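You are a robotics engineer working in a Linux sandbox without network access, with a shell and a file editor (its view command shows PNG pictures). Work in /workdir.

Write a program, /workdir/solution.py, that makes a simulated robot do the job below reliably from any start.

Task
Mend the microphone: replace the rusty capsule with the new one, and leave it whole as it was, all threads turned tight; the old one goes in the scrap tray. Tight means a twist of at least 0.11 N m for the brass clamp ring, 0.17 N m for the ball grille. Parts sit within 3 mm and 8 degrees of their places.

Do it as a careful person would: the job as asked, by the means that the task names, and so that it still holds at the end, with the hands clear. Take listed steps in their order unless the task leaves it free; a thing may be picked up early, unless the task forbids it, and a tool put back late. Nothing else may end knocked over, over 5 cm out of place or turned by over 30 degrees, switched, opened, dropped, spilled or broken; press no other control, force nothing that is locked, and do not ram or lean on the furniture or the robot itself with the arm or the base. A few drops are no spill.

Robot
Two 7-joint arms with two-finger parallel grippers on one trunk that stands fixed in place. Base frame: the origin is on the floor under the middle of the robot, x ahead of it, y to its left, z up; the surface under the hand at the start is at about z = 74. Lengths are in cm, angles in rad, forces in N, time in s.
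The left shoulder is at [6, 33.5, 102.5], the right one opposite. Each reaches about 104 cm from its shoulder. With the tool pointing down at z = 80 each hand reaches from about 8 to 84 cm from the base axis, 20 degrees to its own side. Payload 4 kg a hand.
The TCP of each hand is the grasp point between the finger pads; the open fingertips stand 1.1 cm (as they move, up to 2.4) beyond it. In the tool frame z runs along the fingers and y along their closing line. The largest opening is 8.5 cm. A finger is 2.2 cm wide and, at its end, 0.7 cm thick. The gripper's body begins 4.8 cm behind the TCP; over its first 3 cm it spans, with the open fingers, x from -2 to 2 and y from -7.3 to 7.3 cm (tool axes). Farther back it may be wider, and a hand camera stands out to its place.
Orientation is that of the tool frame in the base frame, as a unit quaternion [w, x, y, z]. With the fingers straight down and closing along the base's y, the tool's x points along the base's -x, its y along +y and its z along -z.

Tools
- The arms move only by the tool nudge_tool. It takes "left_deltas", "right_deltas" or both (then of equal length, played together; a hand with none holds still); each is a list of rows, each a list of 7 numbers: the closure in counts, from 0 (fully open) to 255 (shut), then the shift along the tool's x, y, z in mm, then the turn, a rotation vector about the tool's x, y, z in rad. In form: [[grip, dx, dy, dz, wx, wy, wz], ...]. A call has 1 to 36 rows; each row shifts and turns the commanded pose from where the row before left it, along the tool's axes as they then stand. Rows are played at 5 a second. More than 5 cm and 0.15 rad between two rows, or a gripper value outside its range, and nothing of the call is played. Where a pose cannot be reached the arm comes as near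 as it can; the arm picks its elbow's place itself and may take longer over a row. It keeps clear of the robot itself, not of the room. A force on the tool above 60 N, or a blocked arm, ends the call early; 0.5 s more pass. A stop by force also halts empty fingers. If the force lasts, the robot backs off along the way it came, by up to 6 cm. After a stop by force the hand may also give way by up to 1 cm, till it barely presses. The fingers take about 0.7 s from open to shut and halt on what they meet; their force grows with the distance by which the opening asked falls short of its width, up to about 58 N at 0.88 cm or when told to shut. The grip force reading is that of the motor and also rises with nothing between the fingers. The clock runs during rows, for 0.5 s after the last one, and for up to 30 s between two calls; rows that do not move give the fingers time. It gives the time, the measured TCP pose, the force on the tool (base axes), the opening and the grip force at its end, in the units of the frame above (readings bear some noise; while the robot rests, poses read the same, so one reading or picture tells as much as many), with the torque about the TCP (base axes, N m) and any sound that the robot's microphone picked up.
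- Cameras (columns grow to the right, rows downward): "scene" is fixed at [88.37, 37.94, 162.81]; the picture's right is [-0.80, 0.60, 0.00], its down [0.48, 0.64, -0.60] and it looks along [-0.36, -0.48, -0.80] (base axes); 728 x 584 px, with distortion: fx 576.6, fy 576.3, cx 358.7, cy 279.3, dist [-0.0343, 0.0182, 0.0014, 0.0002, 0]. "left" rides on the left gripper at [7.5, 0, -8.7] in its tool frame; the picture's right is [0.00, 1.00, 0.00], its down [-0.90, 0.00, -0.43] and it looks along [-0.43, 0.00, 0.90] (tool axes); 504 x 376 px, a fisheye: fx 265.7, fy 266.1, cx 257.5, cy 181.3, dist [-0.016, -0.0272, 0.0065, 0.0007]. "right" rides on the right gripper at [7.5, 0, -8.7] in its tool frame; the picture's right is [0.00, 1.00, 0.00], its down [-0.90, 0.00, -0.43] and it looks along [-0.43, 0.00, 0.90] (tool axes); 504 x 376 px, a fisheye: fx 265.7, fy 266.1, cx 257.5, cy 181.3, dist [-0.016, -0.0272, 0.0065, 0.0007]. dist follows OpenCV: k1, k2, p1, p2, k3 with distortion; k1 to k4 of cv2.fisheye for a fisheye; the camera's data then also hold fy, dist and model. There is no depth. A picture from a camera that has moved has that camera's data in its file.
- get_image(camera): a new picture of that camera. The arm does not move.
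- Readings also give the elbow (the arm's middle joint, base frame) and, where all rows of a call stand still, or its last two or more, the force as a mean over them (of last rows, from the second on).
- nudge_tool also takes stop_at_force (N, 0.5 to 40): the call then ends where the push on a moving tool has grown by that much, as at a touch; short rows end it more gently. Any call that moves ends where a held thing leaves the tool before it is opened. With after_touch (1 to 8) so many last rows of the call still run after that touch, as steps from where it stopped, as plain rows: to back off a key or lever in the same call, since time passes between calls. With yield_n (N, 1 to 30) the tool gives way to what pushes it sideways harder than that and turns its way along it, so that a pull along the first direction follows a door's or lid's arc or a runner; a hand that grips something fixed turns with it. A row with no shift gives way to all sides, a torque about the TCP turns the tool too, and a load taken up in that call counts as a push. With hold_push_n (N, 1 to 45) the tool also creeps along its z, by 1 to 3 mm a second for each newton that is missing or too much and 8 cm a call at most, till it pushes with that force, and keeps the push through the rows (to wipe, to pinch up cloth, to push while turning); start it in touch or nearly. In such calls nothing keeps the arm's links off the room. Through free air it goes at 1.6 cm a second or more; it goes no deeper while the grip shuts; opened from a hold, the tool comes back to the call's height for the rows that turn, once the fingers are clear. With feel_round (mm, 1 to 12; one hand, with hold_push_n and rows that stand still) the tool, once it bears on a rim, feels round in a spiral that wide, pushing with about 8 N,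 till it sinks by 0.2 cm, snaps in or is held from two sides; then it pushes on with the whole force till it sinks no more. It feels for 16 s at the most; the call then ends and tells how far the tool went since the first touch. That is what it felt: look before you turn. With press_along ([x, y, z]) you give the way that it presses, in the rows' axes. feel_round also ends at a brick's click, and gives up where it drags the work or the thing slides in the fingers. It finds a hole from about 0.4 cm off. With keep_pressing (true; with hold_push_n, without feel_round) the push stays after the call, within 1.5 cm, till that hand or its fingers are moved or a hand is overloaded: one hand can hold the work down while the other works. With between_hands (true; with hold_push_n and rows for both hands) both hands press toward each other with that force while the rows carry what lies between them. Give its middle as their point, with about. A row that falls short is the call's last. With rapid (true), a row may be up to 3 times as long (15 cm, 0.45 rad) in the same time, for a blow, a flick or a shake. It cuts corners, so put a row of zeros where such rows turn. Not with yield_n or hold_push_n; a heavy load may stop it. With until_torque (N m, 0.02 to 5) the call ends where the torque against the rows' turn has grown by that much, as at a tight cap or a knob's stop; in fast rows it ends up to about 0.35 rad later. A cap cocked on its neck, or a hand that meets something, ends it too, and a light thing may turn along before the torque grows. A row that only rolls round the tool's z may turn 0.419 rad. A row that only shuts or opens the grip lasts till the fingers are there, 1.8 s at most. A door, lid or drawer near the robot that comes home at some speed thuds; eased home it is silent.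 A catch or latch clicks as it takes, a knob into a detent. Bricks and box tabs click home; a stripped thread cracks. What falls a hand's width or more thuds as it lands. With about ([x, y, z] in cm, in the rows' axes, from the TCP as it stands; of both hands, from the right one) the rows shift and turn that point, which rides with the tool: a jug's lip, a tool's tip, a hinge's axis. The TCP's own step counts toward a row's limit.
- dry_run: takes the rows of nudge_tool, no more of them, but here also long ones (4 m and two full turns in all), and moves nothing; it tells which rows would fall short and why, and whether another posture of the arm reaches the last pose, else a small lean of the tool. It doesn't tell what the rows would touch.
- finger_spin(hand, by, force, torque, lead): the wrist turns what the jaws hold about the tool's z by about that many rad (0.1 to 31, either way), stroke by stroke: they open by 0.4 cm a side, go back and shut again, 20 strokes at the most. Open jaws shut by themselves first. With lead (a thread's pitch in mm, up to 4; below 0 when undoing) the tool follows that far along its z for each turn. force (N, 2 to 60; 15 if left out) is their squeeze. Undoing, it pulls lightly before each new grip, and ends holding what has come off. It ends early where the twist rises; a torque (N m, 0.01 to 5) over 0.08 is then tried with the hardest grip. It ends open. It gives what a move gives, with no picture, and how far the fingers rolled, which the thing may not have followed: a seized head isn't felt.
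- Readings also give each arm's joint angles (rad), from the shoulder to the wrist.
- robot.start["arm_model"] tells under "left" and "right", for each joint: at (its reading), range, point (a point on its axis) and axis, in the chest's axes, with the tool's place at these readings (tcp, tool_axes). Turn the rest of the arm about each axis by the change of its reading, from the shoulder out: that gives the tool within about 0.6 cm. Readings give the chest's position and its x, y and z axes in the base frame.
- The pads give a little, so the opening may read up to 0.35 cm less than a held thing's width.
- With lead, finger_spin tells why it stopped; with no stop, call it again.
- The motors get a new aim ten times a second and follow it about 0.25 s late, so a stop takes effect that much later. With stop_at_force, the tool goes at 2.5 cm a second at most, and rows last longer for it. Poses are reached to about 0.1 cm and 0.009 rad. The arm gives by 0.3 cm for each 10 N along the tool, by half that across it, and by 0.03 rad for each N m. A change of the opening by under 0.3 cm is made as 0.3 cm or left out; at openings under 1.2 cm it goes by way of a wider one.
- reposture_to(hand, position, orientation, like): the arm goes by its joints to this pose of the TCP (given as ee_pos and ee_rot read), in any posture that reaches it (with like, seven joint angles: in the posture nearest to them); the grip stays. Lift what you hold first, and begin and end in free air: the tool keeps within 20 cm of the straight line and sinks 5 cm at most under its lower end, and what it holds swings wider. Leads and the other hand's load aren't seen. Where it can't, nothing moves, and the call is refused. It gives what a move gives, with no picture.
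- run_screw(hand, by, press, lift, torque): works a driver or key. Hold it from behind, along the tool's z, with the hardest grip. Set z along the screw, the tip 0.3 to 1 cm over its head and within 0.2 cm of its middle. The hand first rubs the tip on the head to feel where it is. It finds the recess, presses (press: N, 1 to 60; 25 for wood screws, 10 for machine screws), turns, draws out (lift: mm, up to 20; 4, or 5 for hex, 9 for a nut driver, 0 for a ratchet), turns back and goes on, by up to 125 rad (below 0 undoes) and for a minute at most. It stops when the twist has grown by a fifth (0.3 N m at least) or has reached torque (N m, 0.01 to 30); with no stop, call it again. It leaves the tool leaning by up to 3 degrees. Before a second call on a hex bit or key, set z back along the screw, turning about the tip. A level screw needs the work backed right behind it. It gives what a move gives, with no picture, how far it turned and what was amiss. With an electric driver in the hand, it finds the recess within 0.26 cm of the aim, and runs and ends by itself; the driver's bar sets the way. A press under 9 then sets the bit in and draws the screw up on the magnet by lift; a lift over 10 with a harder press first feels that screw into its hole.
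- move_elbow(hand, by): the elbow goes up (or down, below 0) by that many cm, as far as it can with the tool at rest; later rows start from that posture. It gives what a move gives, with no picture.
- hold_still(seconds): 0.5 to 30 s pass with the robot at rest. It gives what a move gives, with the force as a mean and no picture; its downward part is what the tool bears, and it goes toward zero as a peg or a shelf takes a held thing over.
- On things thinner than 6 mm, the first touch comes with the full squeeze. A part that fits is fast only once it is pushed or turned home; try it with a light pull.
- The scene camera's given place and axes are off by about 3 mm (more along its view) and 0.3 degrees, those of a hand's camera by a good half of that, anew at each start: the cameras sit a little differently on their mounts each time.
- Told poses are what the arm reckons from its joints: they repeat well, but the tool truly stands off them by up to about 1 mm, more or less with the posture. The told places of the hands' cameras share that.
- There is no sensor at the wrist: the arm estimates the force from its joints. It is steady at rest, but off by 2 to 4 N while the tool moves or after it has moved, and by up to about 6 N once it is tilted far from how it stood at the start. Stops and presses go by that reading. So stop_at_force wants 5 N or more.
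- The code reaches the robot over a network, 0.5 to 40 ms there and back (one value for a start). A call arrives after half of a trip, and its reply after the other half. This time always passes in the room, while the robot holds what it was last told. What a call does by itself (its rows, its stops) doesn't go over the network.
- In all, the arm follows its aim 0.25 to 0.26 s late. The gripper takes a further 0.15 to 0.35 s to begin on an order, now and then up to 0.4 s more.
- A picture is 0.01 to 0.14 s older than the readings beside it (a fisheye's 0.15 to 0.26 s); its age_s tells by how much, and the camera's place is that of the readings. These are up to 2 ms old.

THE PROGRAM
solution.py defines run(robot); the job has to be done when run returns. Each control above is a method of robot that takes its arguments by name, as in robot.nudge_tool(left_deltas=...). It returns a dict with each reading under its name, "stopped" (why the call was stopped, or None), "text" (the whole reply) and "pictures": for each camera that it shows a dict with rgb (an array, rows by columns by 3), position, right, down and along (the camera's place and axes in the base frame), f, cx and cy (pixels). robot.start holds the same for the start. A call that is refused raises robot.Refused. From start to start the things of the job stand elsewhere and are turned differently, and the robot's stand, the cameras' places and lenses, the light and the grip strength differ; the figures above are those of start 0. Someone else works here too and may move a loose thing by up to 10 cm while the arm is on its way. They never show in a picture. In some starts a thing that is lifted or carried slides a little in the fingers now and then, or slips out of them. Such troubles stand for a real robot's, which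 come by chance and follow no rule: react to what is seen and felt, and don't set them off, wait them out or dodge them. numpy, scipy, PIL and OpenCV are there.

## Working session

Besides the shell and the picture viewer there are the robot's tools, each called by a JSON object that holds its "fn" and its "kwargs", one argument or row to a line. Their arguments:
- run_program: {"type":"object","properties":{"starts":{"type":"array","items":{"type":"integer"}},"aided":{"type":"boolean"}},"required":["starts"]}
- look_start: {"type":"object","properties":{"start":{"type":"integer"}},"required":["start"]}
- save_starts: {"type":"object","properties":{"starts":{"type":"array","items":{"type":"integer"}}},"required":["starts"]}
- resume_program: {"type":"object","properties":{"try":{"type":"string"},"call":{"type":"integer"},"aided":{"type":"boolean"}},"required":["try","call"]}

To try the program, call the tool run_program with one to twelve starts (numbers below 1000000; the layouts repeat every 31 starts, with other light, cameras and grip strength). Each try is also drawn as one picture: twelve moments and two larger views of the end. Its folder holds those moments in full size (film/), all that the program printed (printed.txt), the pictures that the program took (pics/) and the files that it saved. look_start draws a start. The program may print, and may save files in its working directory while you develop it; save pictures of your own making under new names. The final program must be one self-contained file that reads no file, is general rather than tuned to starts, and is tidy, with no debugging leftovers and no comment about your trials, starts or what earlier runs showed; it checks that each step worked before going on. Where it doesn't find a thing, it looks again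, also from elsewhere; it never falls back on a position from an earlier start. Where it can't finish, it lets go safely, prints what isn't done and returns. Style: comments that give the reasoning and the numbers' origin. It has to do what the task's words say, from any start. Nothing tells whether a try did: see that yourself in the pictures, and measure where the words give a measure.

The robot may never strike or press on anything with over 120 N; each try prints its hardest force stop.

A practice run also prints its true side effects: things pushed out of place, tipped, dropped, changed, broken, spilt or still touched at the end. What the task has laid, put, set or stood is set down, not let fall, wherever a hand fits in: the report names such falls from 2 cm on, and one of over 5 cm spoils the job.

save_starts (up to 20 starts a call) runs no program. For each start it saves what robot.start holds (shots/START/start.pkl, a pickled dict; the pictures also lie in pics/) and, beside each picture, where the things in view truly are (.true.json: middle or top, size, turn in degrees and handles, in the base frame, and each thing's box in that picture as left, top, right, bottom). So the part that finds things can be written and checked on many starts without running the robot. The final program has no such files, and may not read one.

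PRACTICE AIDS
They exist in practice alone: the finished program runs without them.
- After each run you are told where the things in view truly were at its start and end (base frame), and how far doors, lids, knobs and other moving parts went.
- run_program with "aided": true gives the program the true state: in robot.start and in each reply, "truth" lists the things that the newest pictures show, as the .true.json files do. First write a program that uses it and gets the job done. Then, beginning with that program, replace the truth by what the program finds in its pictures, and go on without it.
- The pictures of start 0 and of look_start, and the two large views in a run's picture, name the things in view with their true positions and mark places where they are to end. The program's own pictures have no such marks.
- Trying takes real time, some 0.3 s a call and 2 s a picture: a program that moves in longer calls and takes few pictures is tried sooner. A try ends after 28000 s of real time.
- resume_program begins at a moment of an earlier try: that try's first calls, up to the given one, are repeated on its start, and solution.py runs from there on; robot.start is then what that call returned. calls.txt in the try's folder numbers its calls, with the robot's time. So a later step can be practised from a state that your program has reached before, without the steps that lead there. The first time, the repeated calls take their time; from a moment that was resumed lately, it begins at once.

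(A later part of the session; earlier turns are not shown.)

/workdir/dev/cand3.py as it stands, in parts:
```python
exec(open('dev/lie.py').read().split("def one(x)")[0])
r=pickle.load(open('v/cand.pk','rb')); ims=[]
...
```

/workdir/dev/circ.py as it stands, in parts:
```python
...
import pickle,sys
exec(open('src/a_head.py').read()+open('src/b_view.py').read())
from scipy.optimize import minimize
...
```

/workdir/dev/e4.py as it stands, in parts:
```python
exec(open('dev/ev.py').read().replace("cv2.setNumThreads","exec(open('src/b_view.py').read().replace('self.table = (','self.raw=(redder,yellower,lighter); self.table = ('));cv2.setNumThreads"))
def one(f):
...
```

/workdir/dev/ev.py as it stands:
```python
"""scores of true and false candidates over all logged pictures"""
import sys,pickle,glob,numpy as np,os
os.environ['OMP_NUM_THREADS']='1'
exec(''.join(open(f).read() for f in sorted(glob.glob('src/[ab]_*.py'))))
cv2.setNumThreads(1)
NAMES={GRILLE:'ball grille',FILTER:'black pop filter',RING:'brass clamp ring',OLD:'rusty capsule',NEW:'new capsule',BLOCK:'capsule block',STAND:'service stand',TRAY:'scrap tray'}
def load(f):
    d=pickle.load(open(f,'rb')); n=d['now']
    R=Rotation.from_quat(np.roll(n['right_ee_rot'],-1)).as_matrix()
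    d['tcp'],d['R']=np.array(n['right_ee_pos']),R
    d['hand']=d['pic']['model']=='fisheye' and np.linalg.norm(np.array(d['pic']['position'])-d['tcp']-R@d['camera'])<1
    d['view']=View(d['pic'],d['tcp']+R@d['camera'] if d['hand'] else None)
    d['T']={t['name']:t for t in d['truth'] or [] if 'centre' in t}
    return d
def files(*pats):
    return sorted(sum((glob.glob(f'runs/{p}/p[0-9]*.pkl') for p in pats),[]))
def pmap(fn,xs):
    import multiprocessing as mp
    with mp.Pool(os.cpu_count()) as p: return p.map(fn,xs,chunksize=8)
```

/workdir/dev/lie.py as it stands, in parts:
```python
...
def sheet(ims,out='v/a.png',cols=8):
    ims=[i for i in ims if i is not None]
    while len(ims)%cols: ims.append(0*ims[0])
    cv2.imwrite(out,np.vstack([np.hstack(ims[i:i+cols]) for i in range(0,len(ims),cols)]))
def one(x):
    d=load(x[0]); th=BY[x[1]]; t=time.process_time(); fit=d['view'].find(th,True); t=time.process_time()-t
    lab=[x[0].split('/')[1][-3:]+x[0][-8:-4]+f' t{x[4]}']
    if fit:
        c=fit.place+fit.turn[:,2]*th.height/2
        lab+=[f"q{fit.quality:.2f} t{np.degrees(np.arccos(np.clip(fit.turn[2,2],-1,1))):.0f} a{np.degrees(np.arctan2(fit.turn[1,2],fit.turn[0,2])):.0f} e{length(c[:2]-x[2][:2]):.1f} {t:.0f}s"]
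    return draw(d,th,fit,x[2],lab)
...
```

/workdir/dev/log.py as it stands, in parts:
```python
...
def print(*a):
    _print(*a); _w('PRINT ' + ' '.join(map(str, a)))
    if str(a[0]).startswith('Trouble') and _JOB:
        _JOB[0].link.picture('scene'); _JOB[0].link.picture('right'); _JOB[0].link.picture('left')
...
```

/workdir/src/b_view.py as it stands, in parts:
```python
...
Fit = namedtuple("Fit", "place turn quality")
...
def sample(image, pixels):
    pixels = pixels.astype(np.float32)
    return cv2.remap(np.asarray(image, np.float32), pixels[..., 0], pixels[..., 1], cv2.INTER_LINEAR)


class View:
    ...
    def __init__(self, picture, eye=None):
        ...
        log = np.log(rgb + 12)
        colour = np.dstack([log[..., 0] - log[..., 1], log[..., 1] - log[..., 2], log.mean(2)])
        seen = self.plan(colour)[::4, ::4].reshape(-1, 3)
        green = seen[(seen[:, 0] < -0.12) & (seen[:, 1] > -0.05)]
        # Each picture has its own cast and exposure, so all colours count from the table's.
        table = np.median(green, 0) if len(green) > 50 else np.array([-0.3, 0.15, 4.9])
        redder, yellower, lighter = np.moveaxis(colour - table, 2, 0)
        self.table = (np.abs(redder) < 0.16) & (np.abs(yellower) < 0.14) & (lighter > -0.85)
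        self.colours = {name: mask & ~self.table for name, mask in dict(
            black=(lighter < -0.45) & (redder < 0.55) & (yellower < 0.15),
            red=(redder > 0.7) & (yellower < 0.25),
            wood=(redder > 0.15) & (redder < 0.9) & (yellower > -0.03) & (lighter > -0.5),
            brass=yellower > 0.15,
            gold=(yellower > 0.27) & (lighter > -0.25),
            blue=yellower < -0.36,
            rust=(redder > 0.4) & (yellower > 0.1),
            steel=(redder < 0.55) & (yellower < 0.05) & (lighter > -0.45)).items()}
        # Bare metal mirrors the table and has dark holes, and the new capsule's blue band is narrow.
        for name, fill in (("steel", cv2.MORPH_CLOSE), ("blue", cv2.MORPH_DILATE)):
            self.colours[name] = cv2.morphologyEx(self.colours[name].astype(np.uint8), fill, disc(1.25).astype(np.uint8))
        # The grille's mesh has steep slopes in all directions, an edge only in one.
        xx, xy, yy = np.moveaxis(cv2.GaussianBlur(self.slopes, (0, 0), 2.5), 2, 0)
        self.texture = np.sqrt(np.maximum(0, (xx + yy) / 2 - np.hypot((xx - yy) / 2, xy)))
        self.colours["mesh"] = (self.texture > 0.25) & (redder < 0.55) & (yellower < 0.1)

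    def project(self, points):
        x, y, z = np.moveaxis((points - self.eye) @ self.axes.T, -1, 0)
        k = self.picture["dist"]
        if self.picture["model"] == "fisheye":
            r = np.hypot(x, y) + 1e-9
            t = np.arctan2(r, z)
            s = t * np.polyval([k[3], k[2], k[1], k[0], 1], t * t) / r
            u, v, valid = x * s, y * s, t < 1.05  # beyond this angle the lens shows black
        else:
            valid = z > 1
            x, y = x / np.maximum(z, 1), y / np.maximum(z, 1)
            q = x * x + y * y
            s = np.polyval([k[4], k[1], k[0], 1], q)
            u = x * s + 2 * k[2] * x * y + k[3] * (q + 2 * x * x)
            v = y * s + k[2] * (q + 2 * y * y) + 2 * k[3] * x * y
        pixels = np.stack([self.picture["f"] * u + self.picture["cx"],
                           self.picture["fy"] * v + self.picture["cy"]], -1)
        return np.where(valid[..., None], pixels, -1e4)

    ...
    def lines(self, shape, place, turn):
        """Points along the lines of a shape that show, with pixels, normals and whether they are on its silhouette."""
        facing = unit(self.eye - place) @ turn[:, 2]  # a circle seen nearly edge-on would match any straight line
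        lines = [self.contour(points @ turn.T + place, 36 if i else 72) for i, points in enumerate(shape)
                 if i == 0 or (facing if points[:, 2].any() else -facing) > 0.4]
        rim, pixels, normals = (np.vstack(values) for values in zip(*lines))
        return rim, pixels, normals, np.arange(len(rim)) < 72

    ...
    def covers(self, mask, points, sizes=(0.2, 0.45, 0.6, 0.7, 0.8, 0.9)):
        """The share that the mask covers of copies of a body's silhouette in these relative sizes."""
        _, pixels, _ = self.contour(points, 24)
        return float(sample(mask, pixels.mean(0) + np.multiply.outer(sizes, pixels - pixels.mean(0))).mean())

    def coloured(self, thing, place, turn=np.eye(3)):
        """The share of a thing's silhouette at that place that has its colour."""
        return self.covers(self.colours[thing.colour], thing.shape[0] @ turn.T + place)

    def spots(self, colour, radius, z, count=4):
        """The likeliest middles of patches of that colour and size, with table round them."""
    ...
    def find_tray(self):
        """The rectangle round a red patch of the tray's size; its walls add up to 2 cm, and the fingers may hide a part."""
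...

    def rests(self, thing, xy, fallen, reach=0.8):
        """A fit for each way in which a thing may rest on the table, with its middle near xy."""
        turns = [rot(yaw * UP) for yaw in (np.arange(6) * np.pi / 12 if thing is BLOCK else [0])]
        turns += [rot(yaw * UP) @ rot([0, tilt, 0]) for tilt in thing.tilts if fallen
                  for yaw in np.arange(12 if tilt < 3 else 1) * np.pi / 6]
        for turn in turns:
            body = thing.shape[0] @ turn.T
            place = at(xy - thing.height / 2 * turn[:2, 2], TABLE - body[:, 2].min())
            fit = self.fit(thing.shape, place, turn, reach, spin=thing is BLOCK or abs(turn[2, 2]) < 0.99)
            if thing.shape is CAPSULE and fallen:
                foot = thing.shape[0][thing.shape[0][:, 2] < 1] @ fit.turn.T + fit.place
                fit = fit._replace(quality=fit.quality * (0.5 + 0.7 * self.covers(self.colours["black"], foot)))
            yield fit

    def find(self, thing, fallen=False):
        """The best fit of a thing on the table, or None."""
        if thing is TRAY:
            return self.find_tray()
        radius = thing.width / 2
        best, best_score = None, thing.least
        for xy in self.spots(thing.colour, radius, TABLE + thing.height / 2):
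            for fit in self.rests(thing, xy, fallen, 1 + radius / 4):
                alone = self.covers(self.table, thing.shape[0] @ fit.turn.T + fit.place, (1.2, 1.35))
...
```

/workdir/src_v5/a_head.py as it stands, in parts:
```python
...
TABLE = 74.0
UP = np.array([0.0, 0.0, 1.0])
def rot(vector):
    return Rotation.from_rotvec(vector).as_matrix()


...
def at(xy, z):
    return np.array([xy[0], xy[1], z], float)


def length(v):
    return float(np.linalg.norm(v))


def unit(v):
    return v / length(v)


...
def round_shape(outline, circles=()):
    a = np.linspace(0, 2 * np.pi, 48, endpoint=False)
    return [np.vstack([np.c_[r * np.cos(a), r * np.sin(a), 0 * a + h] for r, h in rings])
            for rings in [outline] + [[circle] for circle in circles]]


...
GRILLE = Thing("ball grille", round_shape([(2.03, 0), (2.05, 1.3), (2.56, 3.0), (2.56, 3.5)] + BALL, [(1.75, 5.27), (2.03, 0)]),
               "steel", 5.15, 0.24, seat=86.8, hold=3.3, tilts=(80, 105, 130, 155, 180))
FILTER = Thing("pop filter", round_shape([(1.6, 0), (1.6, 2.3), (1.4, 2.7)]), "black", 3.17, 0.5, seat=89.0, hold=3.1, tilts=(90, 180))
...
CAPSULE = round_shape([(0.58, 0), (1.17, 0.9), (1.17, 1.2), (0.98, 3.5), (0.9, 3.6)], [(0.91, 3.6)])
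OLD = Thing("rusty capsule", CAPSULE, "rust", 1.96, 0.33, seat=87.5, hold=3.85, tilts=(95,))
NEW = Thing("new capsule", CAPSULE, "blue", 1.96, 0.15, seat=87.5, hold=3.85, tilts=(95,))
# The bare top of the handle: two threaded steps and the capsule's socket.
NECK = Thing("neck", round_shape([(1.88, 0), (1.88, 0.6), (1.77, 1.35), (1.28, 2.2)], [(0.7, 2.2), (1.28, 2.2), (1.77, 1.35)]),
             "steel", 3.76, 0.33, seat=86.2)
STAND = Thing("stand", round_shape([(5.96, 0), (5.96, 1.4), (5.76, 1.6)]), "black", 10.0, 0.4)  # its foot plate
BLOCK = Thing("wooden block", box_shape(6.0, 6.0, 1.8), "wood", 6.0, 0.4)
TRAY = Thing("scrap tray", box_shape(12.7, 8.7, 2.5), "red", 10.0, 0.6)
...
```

```bash
cd /workdir; python3 - <<'E'
s=open('src/b_view.py').read()
a=s.index("        self.colours = {name: mask & ~self.table"); b=s.index("    def project")
s=s[:a]+'''        self.colours = {name: mask & ~self.table for name, mask in dict(
            black=(lighter < -0.45) & (redder < 0.55) & (yellower < 0.15),
            red=(redder > 0.7) & (yellower < 0.25),
            wood=(redder > 0.15) & (redder < 0.9) & (yellower > -0.03) & (lighter > -0.5),
            brass=yellower > 0.15,
            trim=(yellower > 0.27) & (lighter > -0.25),
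            rust=(redder > 0.4) & (yellower > 0.1)).items()}
        # The new capsule's trim is its gold top and a narrow blue band.
        self.colours["trim"] |= cv2.dilate((yellower < -0.36).astype(np.uint8), np.ones((9, 9))) > 0
        # The grille's mesh has steep slopes in all directions, an edge only in one; the table's are under 0.1.
        xx, xy, yy = np.moveaxis(cv2.GaussianBlur(self.slopes, (0, 0), 2.5), 2, 0)
        self.colours["mesh"] = ((xx + yy) / 2 - np.hypot((xx - yy) / 2, xy) > 0.25 ** 2) & (redder < 0.55) & (yellower < 0.1)

'''+s[b:]
a=s.index("    def rests(")
s=s[:a]+'''    def rests(self, thing, xy, fallen, reach=0.8):
        """A fit for each way in which a thing may rest near xy; its colour and table round it count toward the quality."""
        turns = [rot(yaw * UP) for yaw in (np.arange(6) * np.pi / 12 if thing is BLOCK else [0])]
        turns += [rot(yaw * UP) @ rot([0, tilt, 0]) for tilt in thing.tilts if fallen
                  for yaw in np.arange(12 if tilt < 3 else 1) * np.pi / 6]
        for turn in turns:
            place = at(xy - thing.height / 2 * turn[:2, 2], TABLE - (thing.shape[0] @ turn[2]).min())
            place, turn, quality = self.fit(thing.shape, place, turn, reach, spin=thing is BLOCK or abs(turn[2, 2]) < 0.99)
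            body = thing.shape[0] @ turn.T + place
            quality *= min(1, 2 * self.coloured(thing, place, turn)) * min(1, 1.4 * self.covers(self.table, body, (1.2, 1.35)))
            if thing.shape is CAPSULE and fallen:  # its outline is much the same either way round, but its foot is black
                quality *= 0.5 + 0.7 * self.covers(self.colours["black"], body[thing.shape[0][:, 2] < 1])
            yield Fit(place, turn, quality)

    def find(self, thing, fallen=False):
        """The best fit of a thing on the table, or None."""
        if thing is TRAY:
            return self.find_tray()
        fits = [fit for xy in self.spots(thing.colour, thing.width / 2, TABLE + thing.height / 2)
                for fit in self.rests(thing, xy, fallen, 1 + thing.width / 8) if fit.quality > thing.least]
        return max(fits, key=lambda fit: fit.quality, default=None)
'''
open('src/b_view.py','w').write(s)
s=open('src/a_head.py').read()
s=s.replace('"steel", 5.15, 0.24','"mesh", 5.15, 0.24').replace('CAPSULE, "blue", 1.96, 0.15','CAPSULE, "trim", 1.96, 0.2').replace('''             "steel", 3.76, 0.33, seat=86.2)''','''             None, 3.76, None, seat=86.2)''')
open('src/a_head.py','w').write(s)
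E
grep -n 'NECK' src/*.py; cat > dev/fall.py <<'E'
"""find(fallen=True) on all search pictures of a part: error, tilt"""
exec(open('dev/lie.py').read().split("def one(x)")[0])
key=sys.argv[1]; TH=[t for t,n in NAMES.items() if key in n][0]; FALLEN=sys.argv[2]=='1'
def one(f):
    d=pickle.load(open(f,'rb'))
    w=d['where']
    if not('search' in w and TH.name.split()[-1] in w) or (TH in (OLD,NEW) and (('scrap' in w)!=(TH is OLD))): return None
    d=load(f); t=d['T'].get(NAMES[TH]); c0=time.process_time(); fit=d['view'].find(TH,FALLEN); c0=time.process_time()-c0
    s=f"{f[5:]} {'H' if d['hand'] else 'S'} true "+(f"t{t['tilt']:3.0f} {np.round(t['centre'],0)}" if t else 'none')
    e=None
    if fit:
        c=fit.place+fit.turn[:,2]*TH.height/2; e=length(c[:2]-t['centre'][:2]) if t else 99
        s+=f" -> q{fit.quality:.2f} t{np.degrees(np.arccos(np.clip(fit.turn[2,2],-1,1))):3.0f} e{e:.1f} {np.round(c[:2])}"
    return ('MISS ' if t and not fit else 'FALSE' if fit and e>1.5 else 'ok   ')+s+f' {c0:.0f}s'
for x in pmap(one,files(*sys.argv[3:])):
    if x: print(x)
E
time python3 dev/fall.py grille 1 '043*' '042_start256'
```

```text
src/a_head.py:72:NECK = Thing("neck", round_shape([(1.88, 0), (1.88, 0.6), (1.77, 1.35), (1.28, 2.2)], [(0.7, 2.2), (1.28, 2.2), (1.77, 1.35)]),
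src/d_job.py:36:        self.stack = [NECK, OLD, RING, FILTER, GRILLE]  # what is on the microphone
ok   042_start256/p206.pkl H true t  0 [ 53. -25.  77.] -> q0.49 t155 e0.3 [ 53. -25.] 2s
ok   042_start256/p223.pkl H true t 79 [ 56. -31.  77.] -> q0.41 t155 e0.7 [ 56. -31.] 2s
FALSE042_start256/p239.pkl H true t106 [ 55. -35.  77.] -> q0.35 t130 e1.5 [ 54. -36.] 2s
ok   042_start256/p250.pkl H true t106 [ 55. -35.  77.] -> q0.37 t155 e0.9 [ 54. -34.] 2s
ok   042_start256/p265.pkl H true t120 [ 56. -36.  77.] -> q0.41 t180 e0.8 [ 55. -35.] 2s
ok   043_start256/p044.pkl H true t 95 [ 53. -32.  77.] -> q0.39 t155 e0.9 [ 54. -31.] 2s
ok   043_start256/p061.pkl H true t 95 [ 53. -32.  77.] -> q0.40 t155 e1.0 [ 54. -31.] 2s
FALSE043_start256/p078.pkl H true t 95 [ 53. -32.  77.] -> q0.41 t155 e16.3 [ 61. -18.] 2s
ok   043_start256/p107.pkl H true t120 [ 52. -31.  77.] -> q0.49 t130 e0.2 [ 52. -31.] 2s
ok   043_start262/p047.pkl H true t  0 [66. -7. 77.] -> q0.47 t155 e0.2 [66. -7.] 2s
ok   043_start262/p075.pkl H true t151 [ 68. -13.  77.] -> q0.45 t155 e0.6 [ 67. -12.] 2s
ok   043_start262/p093.pkl H true t151 [ 68. -13.  77.] -> q0.51 t155 e0.1 [ 68. -13.] 2s
MISS 043_start262/p110.pkl H true t151 [ 68. -13.  77.] 2s
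FALSE043_start262/p127.pkl H true t151 [ 68. -13.  77.] -> q0.25 t155 e30.9 [57. 16.] 2s
ok   043_start263/p048.pkl H true t149 [ 51. -34.  77.] -> q0.52 t155 e0.3 [ 50. -34.] 2s
ok   043_start263/p081.pkl H true t106 [ 52. -21.  77.] -> q0.38 t105 e0.2 [ 52. -21.] 2s
ok   043_start263/p114.pkl H true t  0 [ 53. -32.  77.] -> q0.41 t  0 e0.1 [ 53. -32.] 2s
ok   043_start263/p142.pkl H true t149 [ 54. -34.  77.] -> q0.53 t155 e0.3 [ 53. -35.] 2s
ok   043_start263/p175.pkl H true t106 [ 53. -21.  77.] -> q0.47 t105 e0.2 [ 52. -21.] 2s
ok   043_start263/p210.pkl H true t  0 [ 54. -31.  77.] -> q0.45 t  0 e0.2 [ 53. -31.] 2s
ok   043_start264/p048.pkl H true t149 [ 66. -42.  77.] -> q0.72 t155 e0.4 [ 66. -42.] 2s
MISS 043_start264/p067.pkl H true t149 [ 66. -42.  77.] 2s
MISS 043_start264/p083.pkl H true t149 [ 66. -42.  77.] 2s
MISS 043_start264/p100.pkl H true t149 [ 66. -42.  77.] 2s
ok   043_start265/p044.pkl H true t121 [ 56. -23.  77.] -> q0.50 t155 e0.6 [ 56. -23.] 2s
ok   043_start265/p078.pkl H true t  0 [ 54. -23.  77.] -> q0.44 t  0 e0.1 [ 54. -23.] 2s
ok   043_start265/p106.pkl H true t151 [ 50. -26.  77.] -> q0.60 t155 e0.7 [ 51. -26.] 2s
ok   043_start265/p123.pkl H true t151 [ 50. -26.  77.] -> q0.71 t155 e0.4 [ 50. -26.] 2s
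ok   043_start265/p141.pkl H true t151 [ 50. -26.  77.] -> q0.71 t155 e0.4 [ 50. -26.] 2s
ok   043_start265/p174.pkl H true t163 [ 54. -14.  77.] -> q0.50 t155 e0.2 [ 54. -14.] 2s
ok   043_start266/p041.pkl H true t149 [ 67. -12.  77.] -> q0.50 t155 e0.2 [ 67. -12.] 2s
ok   043_start266/p059.pkl H true t149 [ 67. -12.  77.] -> q0.56 t155 e0.6 [ 67. -11.] 2s
ok   043_start266/p092.pkl H true t163 [65. -2. 77.] -> q0.50 t  0 e0.7 [65. -1.] 2s
ok   043_start266/p125.pkl H true t 79 [67. -8. 77.] -> q0.48 t 80 e0.1 [67. -8.] 2s
FALSE043_start267/p043.pkl H true t163 [ 60. -49.  77.] -> q0.59 t130 e2.2 [ 59. -48.] 2s
ok   043_start267/p061.pkl H true t163 [ 60. -49.  77.] -> q0.48 t180 e0.7 [ 61. -49.] 2s
FALSE043_start267/p079.pkl H true t163 [ 60. -49.  77.] -> q0.61 t130 e1.9 [ 60. -51.] 1s
FALSE043_start267/p096.pkl H true t163 [ 60. -49.  77.] -> q0.61 t130 e2.0 [ 60. -51.] 1s
ok   043_start268/p043.pkl H true t 79 [ 63. -30.  77.] -> q0.35 t 80 e0.2 [ 63. -30.] 2s
ok   043_start268/p077.pkl H true t  0 [ 63. -40.  77.] -> q0.42 t  0 e0.2 [ 63. -40.] 2s
ok   043_start268/p105.pkl H true t149 [ 63. -33.  77.] -> q0.53 t155 e0.2 [ 62. -33.] 2s
ok   043_start268/p122.pkl H true t149 [ 63. -33.  77.] -> q0.49 t105 e0.6 [ 63. -33.] 2s
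ok   043_start268/p155.pkl H true t163 [ 63. -24.  77.] -> q0.61 t155 e0.3 [ 63. -24.] 2s
ok   043_start268/p188.pkl H true t120 [ 62. -28.  77.] -> q0.44 t 80 e0.2 [ 62. -28.] 2s
ok   043_start269/p043.pkl H true t  0 [ 67. -21.  77.] -> q0.46 t  0 e0.2 [ 67. -20.] 2s
FALSE043_start269/p065.pkl H true t151 [ 73. -18.  77.] -> q0.46 t105 e12.6 [ 63. -11.] 2s
ok   043_start269/p083.pkl H true t151 [ 73. -18.  77.] -> q0.58 t155 e1.5 [ 74. -17.] 2s
ok   043_start269/p101.pkl H true t151 [ 73. -18.  77.] -> q0.59 t155 e0.3 [ 73. -18.] 2s
MISS 043_start269/p118.pkl H true t151 [ 73. -18.  77.] 1s
ok   043_start270/p041.pkl H true t149 [ 70. -19.  77.] -> q0.51 t155 e0.4 [ 70. -18.] 2s
MISS 043_start270/p062.pkl H true t149 [ 70. -19.  77.] 1s
MISS 043_start270/p078.pkl H true t149 [ 70. -19.  77.] 2s
MISS 043_start270/p095.pkl H true t149 [ 70. -19.  77.] 2s
ok   043_start271/p048.pkl H true t149 [ 55. -32.  77.] -> q0.73 t155 e0.3 [ 55. -32.] 2s
ok   043_start271/p081.pkl H true t 79 [ 57. -20.  77.] -> q0.38 t155 e1.3 [ 56. -21.] 2s
ok   043_start271/p115.pkl H true t  0 [ 59. -32.  77.] -> q0.44 t155 e0.4 [ 59. -32.] 2s
ok   043_start271/p143.pkl H true t 79 [ 57. -30.  77.] -> q0.32 t 80 e0.1 [ 57. -30.] 2s
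ok   043_start271/p176.pkl H true t  0 [ 59. -31.  77.] -> q0.50 t  0 e0.1 [ 60. -31.] 2s
ok   043_start272/p045.pkl H true t149 [ 61. -33.  77.] -> q0.46 t155 e0.2 [ 61. -33.] 2s
ok   043_start272/p078.pkl H true t149 [ 62. -18.  77.] -> q0.53 t180 e0.6 [ 63. -18.] 2s
ok   043_start272/p111.pkl H true t121 [ 62. -16.  77.] -> q0.28 t155 e0.8 [ 62. -17.] 2s
ok   043_start272/p145.pkl H true t  0 [ 63. -27.  77.] -> q0.46 t  0 e0.1 [ 63. -27.] 2s
ok   043_start272/p173.pkl H true t 79 [ 63. -30.  77.] -> q0.34 t 80 e0.0 [ 63. -30.] 2s
ok   043_start272/p206.pkl H true t  0 [ 63. -25.  77.] -> q0.45 t  0 e0.1 [ 63. -25.] 2s
real	1m10.651s
user	2m16.650s
sys	0m0.961s
```

```bash
cd /workdir; cat > dev/show.py <<'E'
"""show.py part files... : best fits drawn on the whole pictures"""
exec(open('dev/lie.py').read().split("def one(x)")[0])
TH=[t for t,n in NAMES.items() if sys.argv[1] in n][0]; ims=[]
for f in sys.argv[2:]:
    d=load('runs/'+f); v=d['view']; fit=v.find(TH,True); im=d['pic']['rgb'][:,:,::-1].copy()
    m=v.colours[TH.colour]>0; im[m]=im[m]*0.7+np.array([0,70,70])
    if fit:
        for q in v.lines(TH.shape,fit.place,fit.turn)[1]: cv2.circle(im,tuple(q.round().astype(int).tolist()),1,(255,0,255),-1)
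    cv2.putText(im,f+(f' q{fit.quality:.2f}' if fit else ''),(3,14),0,.5,(0,255,255),1)
    ims.append(cv2.resize(im,(504,376)))
sheet(ims,cols=3)
E
python3 dev/show.py grille 043_start256/p078.pkl 043_start269/p065.pkl 043_start262/p127.pkl 043_start267/p079.pkl 043_start267/p043.pkl 043_start270/p062.pkl
```

```text
(no output)
```

View /workdir/v/a.png

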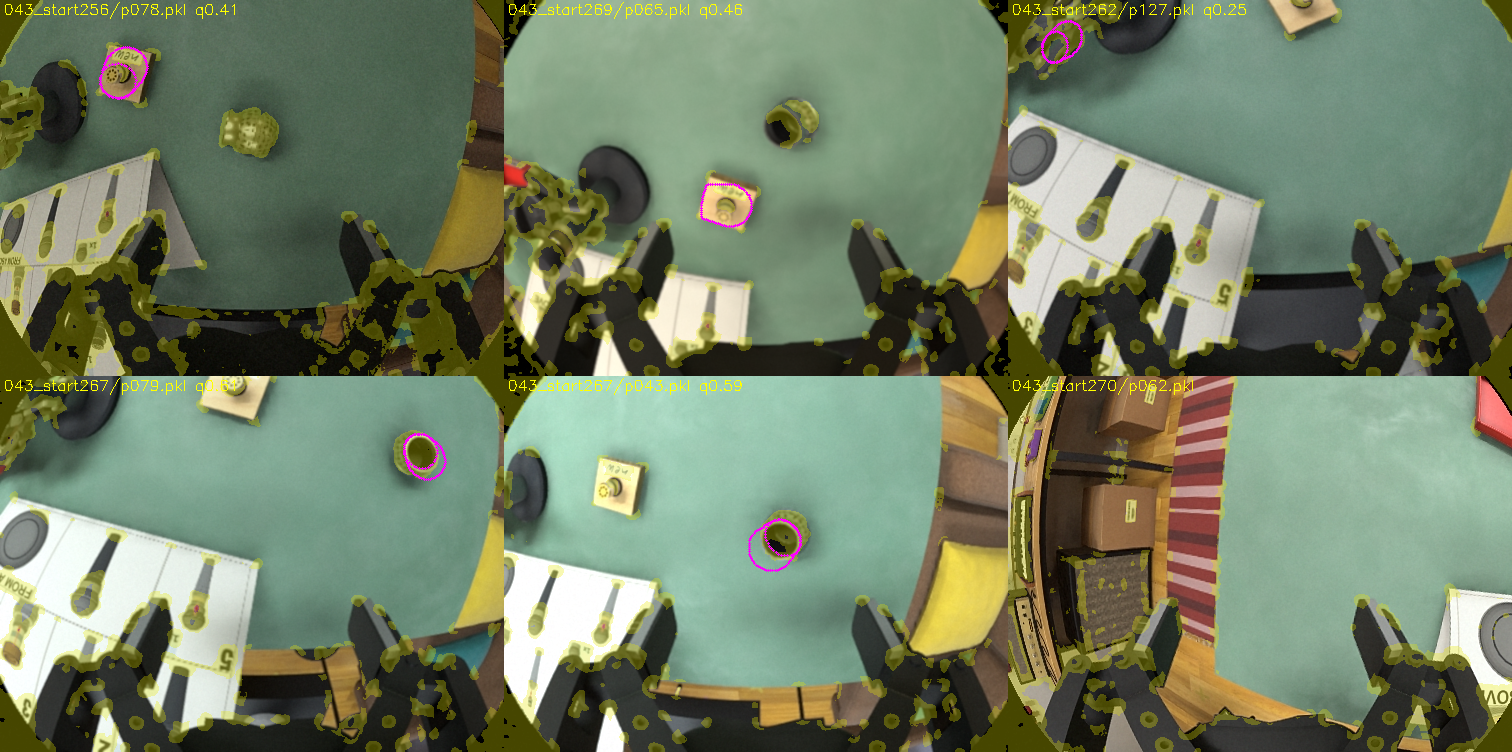

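```bash
cd /workdir; python3 - <<'E'
s=open('src/b_view.py').read()
s=s.replace('''        self.colours["mesh"] = ((xx + yy) / 2 - np.hypot((xx - yy) / 2, xy) > 0.25 ** 2) & (redder < 0.55) & (yellower < 0.1)
''','''        self.colours["mesh"] = ((xx + yy) / 2 - np.hypot((xx - yy) / 2, xy) > 0.2 ** 2) & (redder < 0.55) & ~self.colours["wood"]
''')
open('src/b_view.py','w').write(s)
E
cat > dev/post.py <<'E'
"""cache of features of all rests for posture triples and search pictures"""
exec(open('dev/lie.py').read().split("def one(x)")[0])
def feats(v,th,xy,reach):
    out=[]
    turns = [np.eye(3)]+[rot(yaw * UP) @ rot([0, tilt, 0]) for tilt in th.tilts for yaw in np.arange(12 if tilt < 3 else 1) * np.pi / 6]
    for turn in turns:
        place = at(xy - th.height / 2 * turn[:2, 2], TABLE - (th.shape[0] @ turn[2]).min())
        place, turn, q = v.fit(th.shape, place, turn, reach, spin=abs(turn[2, 2]) < 0.99)
        body = th.shape[0] @ turn.T + place
        out.append((q,v.coloured(th,place,turn),v.covers(v.table,body,(1.2,1.35)),np.degrees(np.arccos(np.clip(turn[2,2],-1,1))),np.degrees(np.arctan2(turn[1,2],turn[0,2])),*(place+th.height/2*turn[:,2])[:2],
          v.covers(v.colours['black'],round_shape([(1.7,0)])[0]@turn.T+place),-unit(v.eye-place)@turn[:,2]))
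    return np.array(out)
def one(f):
    d=pickle.load(open(f,'rb')); w=d['where']
    if 'grille' not in w or not ('posture' in w or 'search' in w): return None
    d=load(f); t=d['T'].get('ball grille'); v=d['view']
    if 'posture' in w:
        if not t or length(d['tcp'][:2]-t['centre'][:2])>3: return None
        return f,'P',t,feats(v,GRILLE,d['tcp'][:2],.8),d['tcp']
    r=[feats(v,GRILLE,xy,1.64) for xy in v.spots('mesh',2.575,TABLE+2.9)]
    return f,'S',t,np.vstack(r) if r else np.zeros((0,9)),d['tcp']
r=[x for x in pmap(one,files('043*','042_start256')) if x]
pickle.dump(r,open('v/post.pk','wb')); print(len(r))
E
time python3 dev/post.py
cat > dev/post2.py <<'E'
import pickle,numpy as np,sys
r=pickle.load(open('v/post.pk','rb'))
for name,sc in dict(sat=lambda F:F[:,0]*np.minimum(1,2*F[:,1])*np.minimum(1,1.4*F[:,2]),lin=lambda F:F[:,0]*F[:,1]*np.minimum(1,1.4*F[:,2]),sq=lambda F:F[:,0]*F[:,1]**2*np.minimum(1,1.4*F[:,2])).items():
    G,B=[],[]
    for f,k,t,F,tcp in r:
        if k=='S' and len(F):
            s=sc(F); e=np.linalg.norm(F[:,5:7]-t['centre'][:2],axis=1) if t else 99+0*s
            if (e<1.5).any(): G.append((s[e<1.5].max().round(2),e[s.argmax()].round(1),f[-12:-4]))
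            if (e>4).any(): B.append((s[e>4].max().round(2),f[-12:-4]))
    print(name,'lowest true',sorted(G)[:4],'\n  worst e',sorted(G,key=lambda g:-g[1])[:5],'\n  false',sorted(B)[::-1][:5])
    P=[x for x in r if x[1]=='P']; i=0; out=[]
    while i+2<len(P):
        if int(P[i+2][0][-7:-4])-int(P[i][0][-7:-4])>6 or P[i][0][:-8]!=P[i+2][0][:-8]: i+=1; continue
        S=np.array([sc(p[3]) for p in P[i:i+3]]); j=S.sum(0).argmax(); b=S[:,j].argmax(); F=P[i+b][3][j]; t=P[i][2]
        out.append(f"{P[i][0][-12:-4]} {t['tilt']:3.0f}->{F[3]:3.0f} s{S[:,j].mean():.2f} e{np.linalg.norm(F[5:7]-t['centre'][:2]):.1f}{' !!' if abs(F[3]-t['tilt'])>25 else '   '}"); i+=3
    for i in range(0,len(out),4): print('   ',' | '.join(out[i:i+4]))
E
python3 dev/post2.py | sed 's/np.float64//g'
```

```text
163
sat lowest true [((0.29), (0.8), '272/p111'), ((0.33), (0.1), '271/p143'), ((0.33), (2.0), '256/p239'), ((0.34), (0.2), '268/p043')] 
  worst e [((0.48), (2.2), '267/p043'), ((0.53), (2.1), '267/p096'), ((0.33), (2.0), '256/p239'), ((0.55), (2.0), '267/p079'), ((0.58), (1.5), '269/p083')] 
  false [((0.44), '270/p041'), ((0.43), '264/p048'), ((0.42), '263/p210'), ((0.32), '256/p223'), ((0.32), '256/p206')]
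    256/p046  95->155 s0.31 e0.1 !! | 256/p063  95->180 s0.31 e0.9 !! | 256/p080  95->155 s0.32 e0.7 !! | 256/p109 120->130 s0.40 e0.1   
    262/p049   0->  0 s0.46 e0.1    | 263/p050 149->155 s0.43 e0.4    | 263/p083 106->105 s0.33 e0.0    | 263/p116   0->  0 s0.54 e0.1   
    263/p144 149->155 s0.51 e0.3    | 263/p180 106->105 s0.34 e0.2    | 263/p212   0->  0 s0.53 e0.1    | 265/p046 121->130 s0.41 e0.1   
    265/p080   0->  0 s0.58 e0.1    | 265/p143 151->155 s0.52 e0.3    | 266/p061 149->155 s0.53 e0.2    | 266/p094 163->155 s0.48 e0.5   
    266/p127  79-> 80 s0.37 e0.2    | 268/p045  79-> 80 s0.38 e0.2    | 268/p079   0->  0 s0.56 e0.1    | 268/p124 149->155 s0.52 e0.4   
    268/p157 163->155 s0.47 e0.3    | 268/p190 120->130 s0.40 e0.1    | 271/p050 149->155 s0.62 e0.1    | 271/p083  79-> 80 s0.38 e0.1   
    271/p117   0->  0 s0.55 e0.1    | 271/p145  79-> 80 s0.37 e0.1    | 271/p178   0->  0 s0.58 e0.2    | 272/p047 149->155 s0.50 e0.2   
    272/p080 149->155 s0.47 e0.4    | 272/p113 121->130 s0.37 e0.1    | 272/p147   0->  0 s0.50 e0.0    | 272/p175  79-> 80 s0.36 e0.0   
    272/p208   0->  0 s0.48 e0.0   
lin lowest true [((0.27), (0.8), '272/p111'), ((0.31), (0.9), '256/p239'), ((0.33), (0.1), '271/p143'), ((0.33), (0.9), '256/p250')] 
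  worst e [((0.53), (2.1), '267/p096'), ((0.37), (1.0), '256/p061'), ((0.31), (0.9), '256/p239'), ((0.33), (0.9), '256/p250'), ((0.38), (0.9), '256/p044')] 
  false [((0.36), '270/p041'), ((0.3), '256/p223'), ((0.3), '256/p206'), ((0.27), '263/p210'), ((0.25), '265/p106')]
    256/p046  95->155 s0.29 e0.1 !! | 256/p063  95->155 s0.29 e0.1 !! | 256/p080  95->155 s0.29 e0.1 !! | 256/p109 120->130 s0.36 e0.1   
    262/p049   0->  0 s0.45 e0.1    | 263/p050 149->155 s0.35 e0.1    | 263/p083 106->105 s0.29 e0.0    | 263/p116   0->  0 s0.52 e0.1   
    263/p144 149->155 s0.35 e0.3    | 263/p180 106->105 s0.30 e0.2    | 263/p212   0->  0 s0.51 e0.1    | 265/p046 121->130 s0.36 e0.1   
    265/p080   0->  0 s0.58 e0.1    | 265/p143 151->155 s0.50 e0.3    | 266/p061 149->155 s0.37 e0.2    | 266/p094 163->155 s0.36 e0.5   
    266/p127  79-> 80 s0.35 e0.2    | 268/p045  79-> 80 s0.35 e0.2    | 268/p079   0->  0 s0.56 e0.1    | 268/p124 149->155 s0.30 e0.4   
    268/p157 163->155 s0.31 e0.3    | 268/p190 120->130 s0.33 e0.1    | 271/p050 149->155 s0.56 e0.1    | 271/p083  79-> 80 s0.36 e0.1   
    271/p117   0->  0 s0.54 e0.1    | 271/p145  79-> 80 s0.34 e0.1    | 271/p178   0->  0 s0.57 e0.2    | 272/p047 149->155 s0.41 e0.2   
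    272/p080 149->155 s0.28 e0.4    | 272/p113 121->130 s0.27 e0.1    | 272/p147   0->  0 s0.49 e0.0    | 272/p175  79-> 80 s0.34 e0.0   
    272/p208   0->  0 s0.47 e0.0   
sq lowest true [((0.25), (0.8), '272/p111'), ((0.28), (0.5), '269/p065'), ((0.31), (0.2), '256/p239'), ((0.32), (0.3), '256/p250')] 
  worst e [((0.43), (1.0), '268/p122'), ((0.37), (0.9), '256/p044'), ((0.37), (0.9), '256/p078'), ((0.48), (0.8), '265/p174'), ((0.55), (0.8), '267/p079')] 
  false [((0.3), '270/p041'), ((0.28), '256/p206'), ((0.27), '256/p223'), ((0.24), '264/p048'), ((0.23), '256/p044')]
    256/p046  95->155 s0.28 e0.1 !! | 256/p063  95->155 s0.27 e0.1 !! | 256/p080  95->155 s0.27 e0.1 !! | 256/p109 120->130 s0.33 e0.1   
    262/p049   0->  0 s0.44 e0.1    | 263/p050 149->155 s0.31 e0.1    | 263/p083 106->105 s0.25 e0.0    | 263/p116   0->  0 s0.50 e0.1   
    263/p144 149->155 s0.25 e0.3    | 263/p180 106->105 s0.26 e0.2    | 263/p212   0->  0 s0.49 e0.1    | 265/p046 121->130 s0.32 e0.1   
    265/p080   0->  0 s0.57 e0.1    | 265/p143 151->155 s0.48 e0.3    | 266/p061 149->155 s0.26 e0.2    | 266/p094 163->155 s0.28 e0.4   
    266/p127  79-> 80 s0.32 e0.2    | 268/p045  79-> 80 s0.32 e0.2    | 268/p079   0->  0 s0.55 e0.1    | 268/p124 149->155 s0.18 e0.2   
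    268/p157 163->155 s0.20 e0.3    | 268/p190 120->130 s0.28 e0.1    | 271/p050 149->155 s0.51 e0.1    | 271/p083  79-> 80 s0.34 e0.1   
    271/p117   0->  0 s0.53 e0.1    | 271/p145  79-> 80 s0.31 e0.1    | 271/p178   0->  0 s0.56 e0.1    | 272/p047 149->155 s0.36 e0.2   
    272/p080 149->155 s0.16 e0.4    | 272/p113 121->130 s0.20 e0.1    | 272/p147   0->  0 s0.47 e0.0    | 272/p175  79-> 80 s0.31 e0.0   
    272/p208   0->  0 s0.46 e0.0   
real	1m37.366s
user	3m6.424s
sys	0m2.475s
```

```bash
cd /workdir; cat > dev/col.py <<'E'
exec(open('dev/ev.py').read())
def one(f):
    d=pickle.load(open(f,'rb')); w=d['where']
    if 'grille' not in w or not ('search' in w): return None
    d=load(f); v=d['view']; out=[]
    log=np.log(cv2.GaussianBlur(d['pic']['rgb'].astype(np.float32),(0,0),2.5)+12); c=np.dstack([log[...,0]-log[...,1],log[...,1]-log[...,2],log.mean(2)]); c-=np.median(c[v.table],0)
    for n,body in (('ball grille',None),('capsule block',0)):
        t=d['T'].get(n)
        if not t or t['centre'][2]>78 or not d['hand']: continue
        p=v.project(np.array(t['centre'])+np.random.default_rng(0).uniform(-1.6,1.6,(200,3))*[1,1,0]+[0,0,0.9*(body==0)])
        if p.min()<0 or p[:,0].max()>503 or p[:,1].max()>375: continue
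        s=sample(c,p[None])[0]; out.append((n,f[5:],np.percentile(s,[20,50,80],axis=0).T.round(2)))
    return out
r=sum([x for x in pmap(one,files('043*','042*','038*','034*')) if x],[])
for n in ('ball grille','capsule block'):
    A=np.array([x[2] for x in r if x[0]==n]); print(n,len(A))
    for i,k in enumerate(('redder','yellower','lighter')): print('  ',k,'p20',np.percentile(A[:,i,0],[0,5,50,95,100]).round(2),'p50',np.percentile(A[:,i,1],[0,5,50,95,100]).round(2),'p80',np.percentile(A[:,i,2],[0,5,50,95,100]).round(2))
    S=A[:,0,1]+A[:,1,1]; print('   sum',np.percentile(S,[0,5,50,95,100]).round(2))
E
python3 dev/col.py
```

```text
ball grille 89
   redder p20 [0.06 0.1  0.18 0.2  0.21] p50 [0.11 0.17 0.2  0.21 0.21] p80 [0.18 0.19 0.21 0.22 0.24]
   yellower p20 [-0.17 -0.17 -0.15 -0.12 -0.12] p50 [-0.16 -0.15 -0.13 -0.09 -0.06] p80 [-0.15 -0.13 -0.11 -0.05 -0.02]
   lighter p20 [-2.16 -1.88 -0.27 -0.16 -0.09] p50 [-1.55 -0.94 -0.05  0.04  0.08] p80 [-0.95 -0.45  0.25  0.34  0.34]
   sum [0.03 0.04 0.06 0.09 0.1 ]
capsule block 84
   redder p20 [0.18 0.21 0.29 0.35 0.36] p50 [0.2  0.24 0.32 0.37 0.38] p80 [0.25 0.28 0.35 0.38 0.39]
   yellower p20 [-0.01  0.01  0.11  0.16  0.18] p50 [0.08 0.09 0.16 0.21 0.22] p80 [0.11 0.13 0.21 0.35 0.4 ]
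   lighter p20 [-0.39 -0.28  0.03  0.27  0.31] p50 [-0.19 -0.08  0.22  0.44  0.45] p80 [-0.04  0.1   0.33  0.47  0.49]
   sum [0.33 0.36 0.48 0.58 0.6 ]
```

```bash
cd /workdir; python3 - <<'E'
s=open('src/b_view.py').read()
a=s.index("        # The grille's mesh has"); b=s.index("    def project")
s=s[:a]+'''        # The grille's mesh is grey, and has steep slopes in all directions; an edge has them in one.
        xx, xy, yy, tint = np.moveaxis(cv2.GaussianBlur(np.dstack([self.slopes, yellower]), (0, 0), 2.5), 2, 0)
        self.colours["mesh"] = ((xx + yy) / 2 - np.hypot((xx - yy) / 2, xy) > 0.2 ** 2) & (tint < 0.02) & (redder < 0.55)

'''+s[b:]
open('src/b_view.py','w').write(s)
E
python3 dev/post.py; python3 - <<'E'
s=open('dev/post2.py').read()
a=s.index("dict(sat"); b=s.index(".items()")
s=s[:a]+"dict(sat=lambda F:F[:,0]*np.minimum(1,2*F[:,1])*np.minimum(1,1.4*F[:,2])*H(F),lin=lambda F:F[:,0]*F[:,1]*np.minimum(1,1.4*F[:,2])*H(F))"+s[b:]
s=s.replace("for name,sc","H=lambda F:np.where(F[:,8]>.4,.5+.7*F[:,7],1)\nfor name,sc")
open('dev/post2.py','w').write(s)
E
python3 dev/post2.py | sed 's/np.float64//g'
```

```text
163
sat lowest true [((0.21), (22.5), '272/p111'), ((0.29), (0.3), '256/p044'), ((0.3), (39.1), '256/p239'), ((0.31), (0.1), '256/p078')] 
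  worst e [((0.3), (39.1), '256/p239'), ((0.32), (30.8), '271/p143'), ((0.21), (22.5), '272/p111'), ((0.58), (2.2), '267/p043'), ((0.63), (2.1), '267/p096')] 
  false [((0.47), '264/p048'), ((0.44), '270/p041'), ((0.35), '266/p059'), ((0.34), '271/p115'), ((0.33), '271/p081')]
    256/p046  95->105 s0.28 e0.1    | 256/p063  95->105 s0.29 e0.2    | 256/p080  95-> 80 s0.30 e0.4    | 256/p109 120->130 s0.41 e0.1   
    262/p049   0->  0 s0.46 e0.1    | 263/p050 149->155 s0.48 e0.1    | 263/p083 106->105 s0.36 e0.0    | 263/p116   0->  0 s0.54 e0.1   
    263/p144 149->155 s0.58 e0.3    | 263/p180 106->105 s0.37 e0.2    | 263/p212   0->  0 s0.53 e0.1    | 265/p046 121->130 s0.41 e0.1   
    265/p080   0->  0 s0.58 e0.1    | 265/p143 151->155 s0.61 e0.3    | 266/p061 149->155 s0.62 e0.2    | 266/p094 163->155 s0.58 e0.5   
    266/p127  79-> 80 s0.37 e0.2    | 268/p045  79-> 80 s0.38 e0.2    | 268/p079   0->  0 s0.56 e0.1    | 268/p124 149->155 s0.61 e0.2   
    268/p157 163->155 s0.56 e0.3    | 268/p190 120->130 s0.37 e0.1    | 271/p050 149->155 s0.73 e0.1    | 271/p083  79-> 80 s0.38 e0.1   
    271/p117   0->  0 s0.55 e0.1    | 271/p145  79-> 80 s0.37 e0.1    | 271/p178   0->  0 s0.58 e0.2    | 272/p047 149->155 s0.55 e0.2   
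    272/p080 149->155 s0.54 e0.4    | 272/p113 121->130 s0.38 e0.1    | 272/p147   0->  0 s0.50 e0.0    | 272/p175  79-> 80 s0.36 e0.0   
    272/p208   0->  0 s0.48 e0.0   
lin lowest true [((0.21), (0.3), '272/p111'), ((0.29), (0.3), '256/p044'), ((0.3), (0.7), '256/p239'), ((0.3), (0.9), '256/p250')] 
  worst e [((0.59), (2.1), '267/p096'), ((0.3), (0.9), '256/p250'), ((0.66), (0.8), '267/p079'), ((0.3), (0.7), '256/p239'), ((0.54), (0.6), '267/p043')] 
  false [((0.36), '270/p041'), ((0.33), '264/p048'), ((0.32), '266/p059'), ((0.29), '256/p206'), ((0.28), '256/p223')]
    256/p046  95->105 s0.27 e0.2    | 256/p063  95->105 s0.27 e0.2    | 256/p080  95-> 80 s0.28 e0.3    | 256/p109 120->130 s0.37 e0.1   
    262/p049   0->  0 s0.45 e0.1    | 263/p050 149->155 s0.40 e0.1    | 263/p083 106->105 s0.32 e0.0    | 263/p116   0->  0 s0.52 e0.1   
    263/p144 149->155 s0.41 e0.3    | 263/p180 106->105 s0.33 e0.2    | 263/p212   0->  0 s0.51 e0.1    | 265/p046 121->130 s0.38 e0.1   
    265/p080   0->  0 s0.58 e0.1    | 265/p143 151->155 s0.58 e0.3    | 266/p061 149->155 s0.44 e0.2    | 266/p094 163->155 s0.44 e0.5   
    266/p127  79-> 80 s0.35 e0.2    | 268/p045  79-> 80 s0.36 e0.2    | 268/p079   0->  0 s0.56 e0.1    | 268/p124 149->155 s0.35 e0.4   
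    268/p157 163->155 s0.38 e0.3    | 268/p190 120->130 s0.32 e0.1    | 271/p050 149->155 s0.66 e0.1    | 271/p083  79-> 80 s0.36 e0.1   
    271/p117   0->  0 s0.54 e0.1    | 271/p145  79-> 80 s0.34 e0.1    | 271/p178   0->  0 s0.57 e0.1    | 272/p047 149->155 s0.46 e0.2   
    272/p080 149->155 s0.32 e0.4    | 272/p113 121->130 s0.28 e0.1    | 272/p147   0->  0 s0.49 e0.0    | 272/p175  79-> 80 s0.35 e0.0   
    272/p208   0->  0 s0.47 e0.0   
```

```bash
cd /workdir; python3 - <<'E'
s=open('src/b_view.py').read()
a=s.index("            body = thing.shape[0] @ turn.T + place"); b=s.index("            yield Fit(place, turn, quality)")
s=s[:a]+'''            body, colour = thing.shape[0] @ turn.T + place, self.coloured(thing, place, turn)
            quality *= colour if thing is GRILLE else min(1, 2 * colour)  # only the grille is coloured all over
            quality *= min(1, 1.4 * self.covers(self.table, body, (1.2, 1.35)))
            # Outlines are much the same either way round, but a capsule's foot is black, as is the grille's inside.
            if fallen and (thing.shape is CAPSULE or (thing is GRILLE and unit(place - self.eye) @ turn[:, 2] > 0.4)):
                quality *= 0.5 + 0.7 * self.covers(self.colours["black"], body[thing.shape[0][:, 2] < 1])
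'''+s[b:]
open('src/b_view.py','w').write(s)
s=open('src/a_head.py').read()
s=s.replace('"mesh", 5.15, 0.24','"mesh", 5.15, 0.2')
open('src/a_head.py','w').write(s)
E
(for p in grille filter ring 'new cap' rusty; do echo == $p; python3 dev/fall.py "$p" 1 '029*' '03[1-9]*' '04*' > "v/fall_${p:0:3}.txt"; grep -c ^ok "v/fall_${p:0:3}.txt"; grep -c ^MISS "v/fall_${p:0:3}.txt"; grep -c ^FALSE "v/fall_${p:0:3}.txt"; done)
```

```text
== grille
104
8
2
== filter
81
0
0
== ring
68
0
2
== new cap
1
385
5
== rusty
5
1
0
```

```bash
cd /workdir; grep -v ^ok v/fall_gri.txt; echo; grep ^ok v/fall_gri.txt | grep -o 'true t *0.*q0\...' | grep -o 'q0\...' | sort | head -3; grep -v ^ok v/fall_rin.txt; grep -v ^MISS v/fall_new.txt; grep -v 't  0' v/fall_new.txt | head; cat v/fall_rus.txt; grep -v 't  0 \[' v/fall_fil.txt
```

```text
MISS 043_start262/p110.pkl H true t151 [ 68. -13.  77.] 2s
FALSE043_start262/p127.pkl H true t151 [ 68. -13.  77.] -> q0.22 t130 e30.6 [58. 16.] 2s
MISS 043_start264/p067.pkl H true t149 [ 66. -42.  77.] 2s
MISS 043_start264/p083.pkl H true t149 [ 66. -42.  77.] 2s
MISS 043_start264/p100.pkl H true t149 [ 66. -42.  77.] 2s
FALSE043_start267/p096.pkl H true t163 [ 60. -49.  77.] -> q0.58 t130 e2.1 [ 61. -51.] 1s
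MISS 043_start269/p118.pkl H true t151 [ 73. -18.  77.] 1s
MISS 043_start270/p062.pkl H true t149 [ 70. -19.  77.] 1s
MISS 043_start270/p078.pkl H true t149 [ 70. -19.  77.] 2s
MISS 043_start270/p095.pkl H true t149 [ 70. -19.  77.] 2s

q0.32
q0.36
q0.37
FALSE038_start233/p160.pkl H true none -> q0.78 t  0 e99.0 [ 68. -33.] 0s
FALSE038_start233/p185.pkl H true t180 [ 67. -33.  75.] -> q0.75 t180 e69.1 [41. 31.] 0s
FALSE029_start156/p112.pkl H true t  0 [ 67. -15.  77.] -> q0.25 t 95 e8.9 [ 58. -12.] 0s
FALSE029_start156/p125.pkl H true t  0 [ 67. -15.  77.] -> q0.24 t 95 e8.8 [ 58. -12.] 0s
FALSE029_start156/p138.pkl H true t  0 [ 67. -15.  77.] -> q0.24 t 95 e8.7 [ 58. -13.] 0s
FALSE029_start156/p151.pkl H true t  0 [ 67. -14.  77.] -> q0.23 t  0 e8.0 [ 59. -12.] 0s
ok   029_start163/p160.pkl H true t  0 [ 63. -31.  76.] -> q0.61 t  0 e0.1 [ 64. -31.] 0s
FALSE038_start238/p098.pkl H true t  0 [ 62. -11.  77.] -> q0.21 t 95 e9.0 [ 71. -12.] 0s
ok   034_start231/p113.pkl H true t 95 [ 63. -28.  75.] -> q0.58 t 95 e0.1 [ 63. -28.] 0s
ok   034_start231/p128.pkl H true t 95 [ 64. -26.  75.] -> q0.69 t 95 e0.1 [ 64. -26.] 0s
ok   034_start231/p143.pkl H true t 95 [ 64. -24.  75.] -> q0.57 t 95 e0.2 [ 64. -24.] 0s
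ok   034_start231/p158.pkl H true t 95 [ 63. -22.  75.] -> q0.48 t 95 e0.2 [ 63. -22.] 0s
MISS 034_start231/p159.pkl S true t 95 [ 63. -22.  75.] 0s
ok   034_start231/p161.pkl H true t 95 [ 63. -22.  75.] -> q0.88 t 95 e0.1 [ 63. -22.] 0s
ok   043_start262/p162.pkl H true t 90 [ 68. -24.  76.] -> q0.97 t 90 e0.3 [ 68. -24.] 0s
ok   043_start264/p145.pkl H true t 90 [ 54. -40.  76.] -> q0.99 t 90 e0.2 [ 54. -40.] 0s
ok   043_start264/p188.pkl H true t 90 [ 67. -18.  76.] -> q1.00 t 90 e0.1 [ 66. -18.] 0s
ok   043_start265/p209.pkl H true t 90 [ 53. -20.  76.] -> q0.98 t 90 e0.3 [ 53. -20.] 0s
ok   043_start266/p161.pkl H true t 90 [ 62. -28.  76.] -> q0.99 t 90 e0.1 [ 62. -28.] 0s
ok   043_start269/p153.pkl H true t 90 [ 68. -28.  76.] -> q0.93 t 90 e0.3 [ 68. -28.] 0s
ok   043_start270/p142.pkl H true t 90 [ 72. -30.  76.] -> q0.99 t 90 e0.2 [ 72. -29.] 0s
ok   043_start271/p215.pkl H true t 90 [ 63. -44.  76.] -> q0.96 t 90 e0.0 [ 63. -44.] 0s
```

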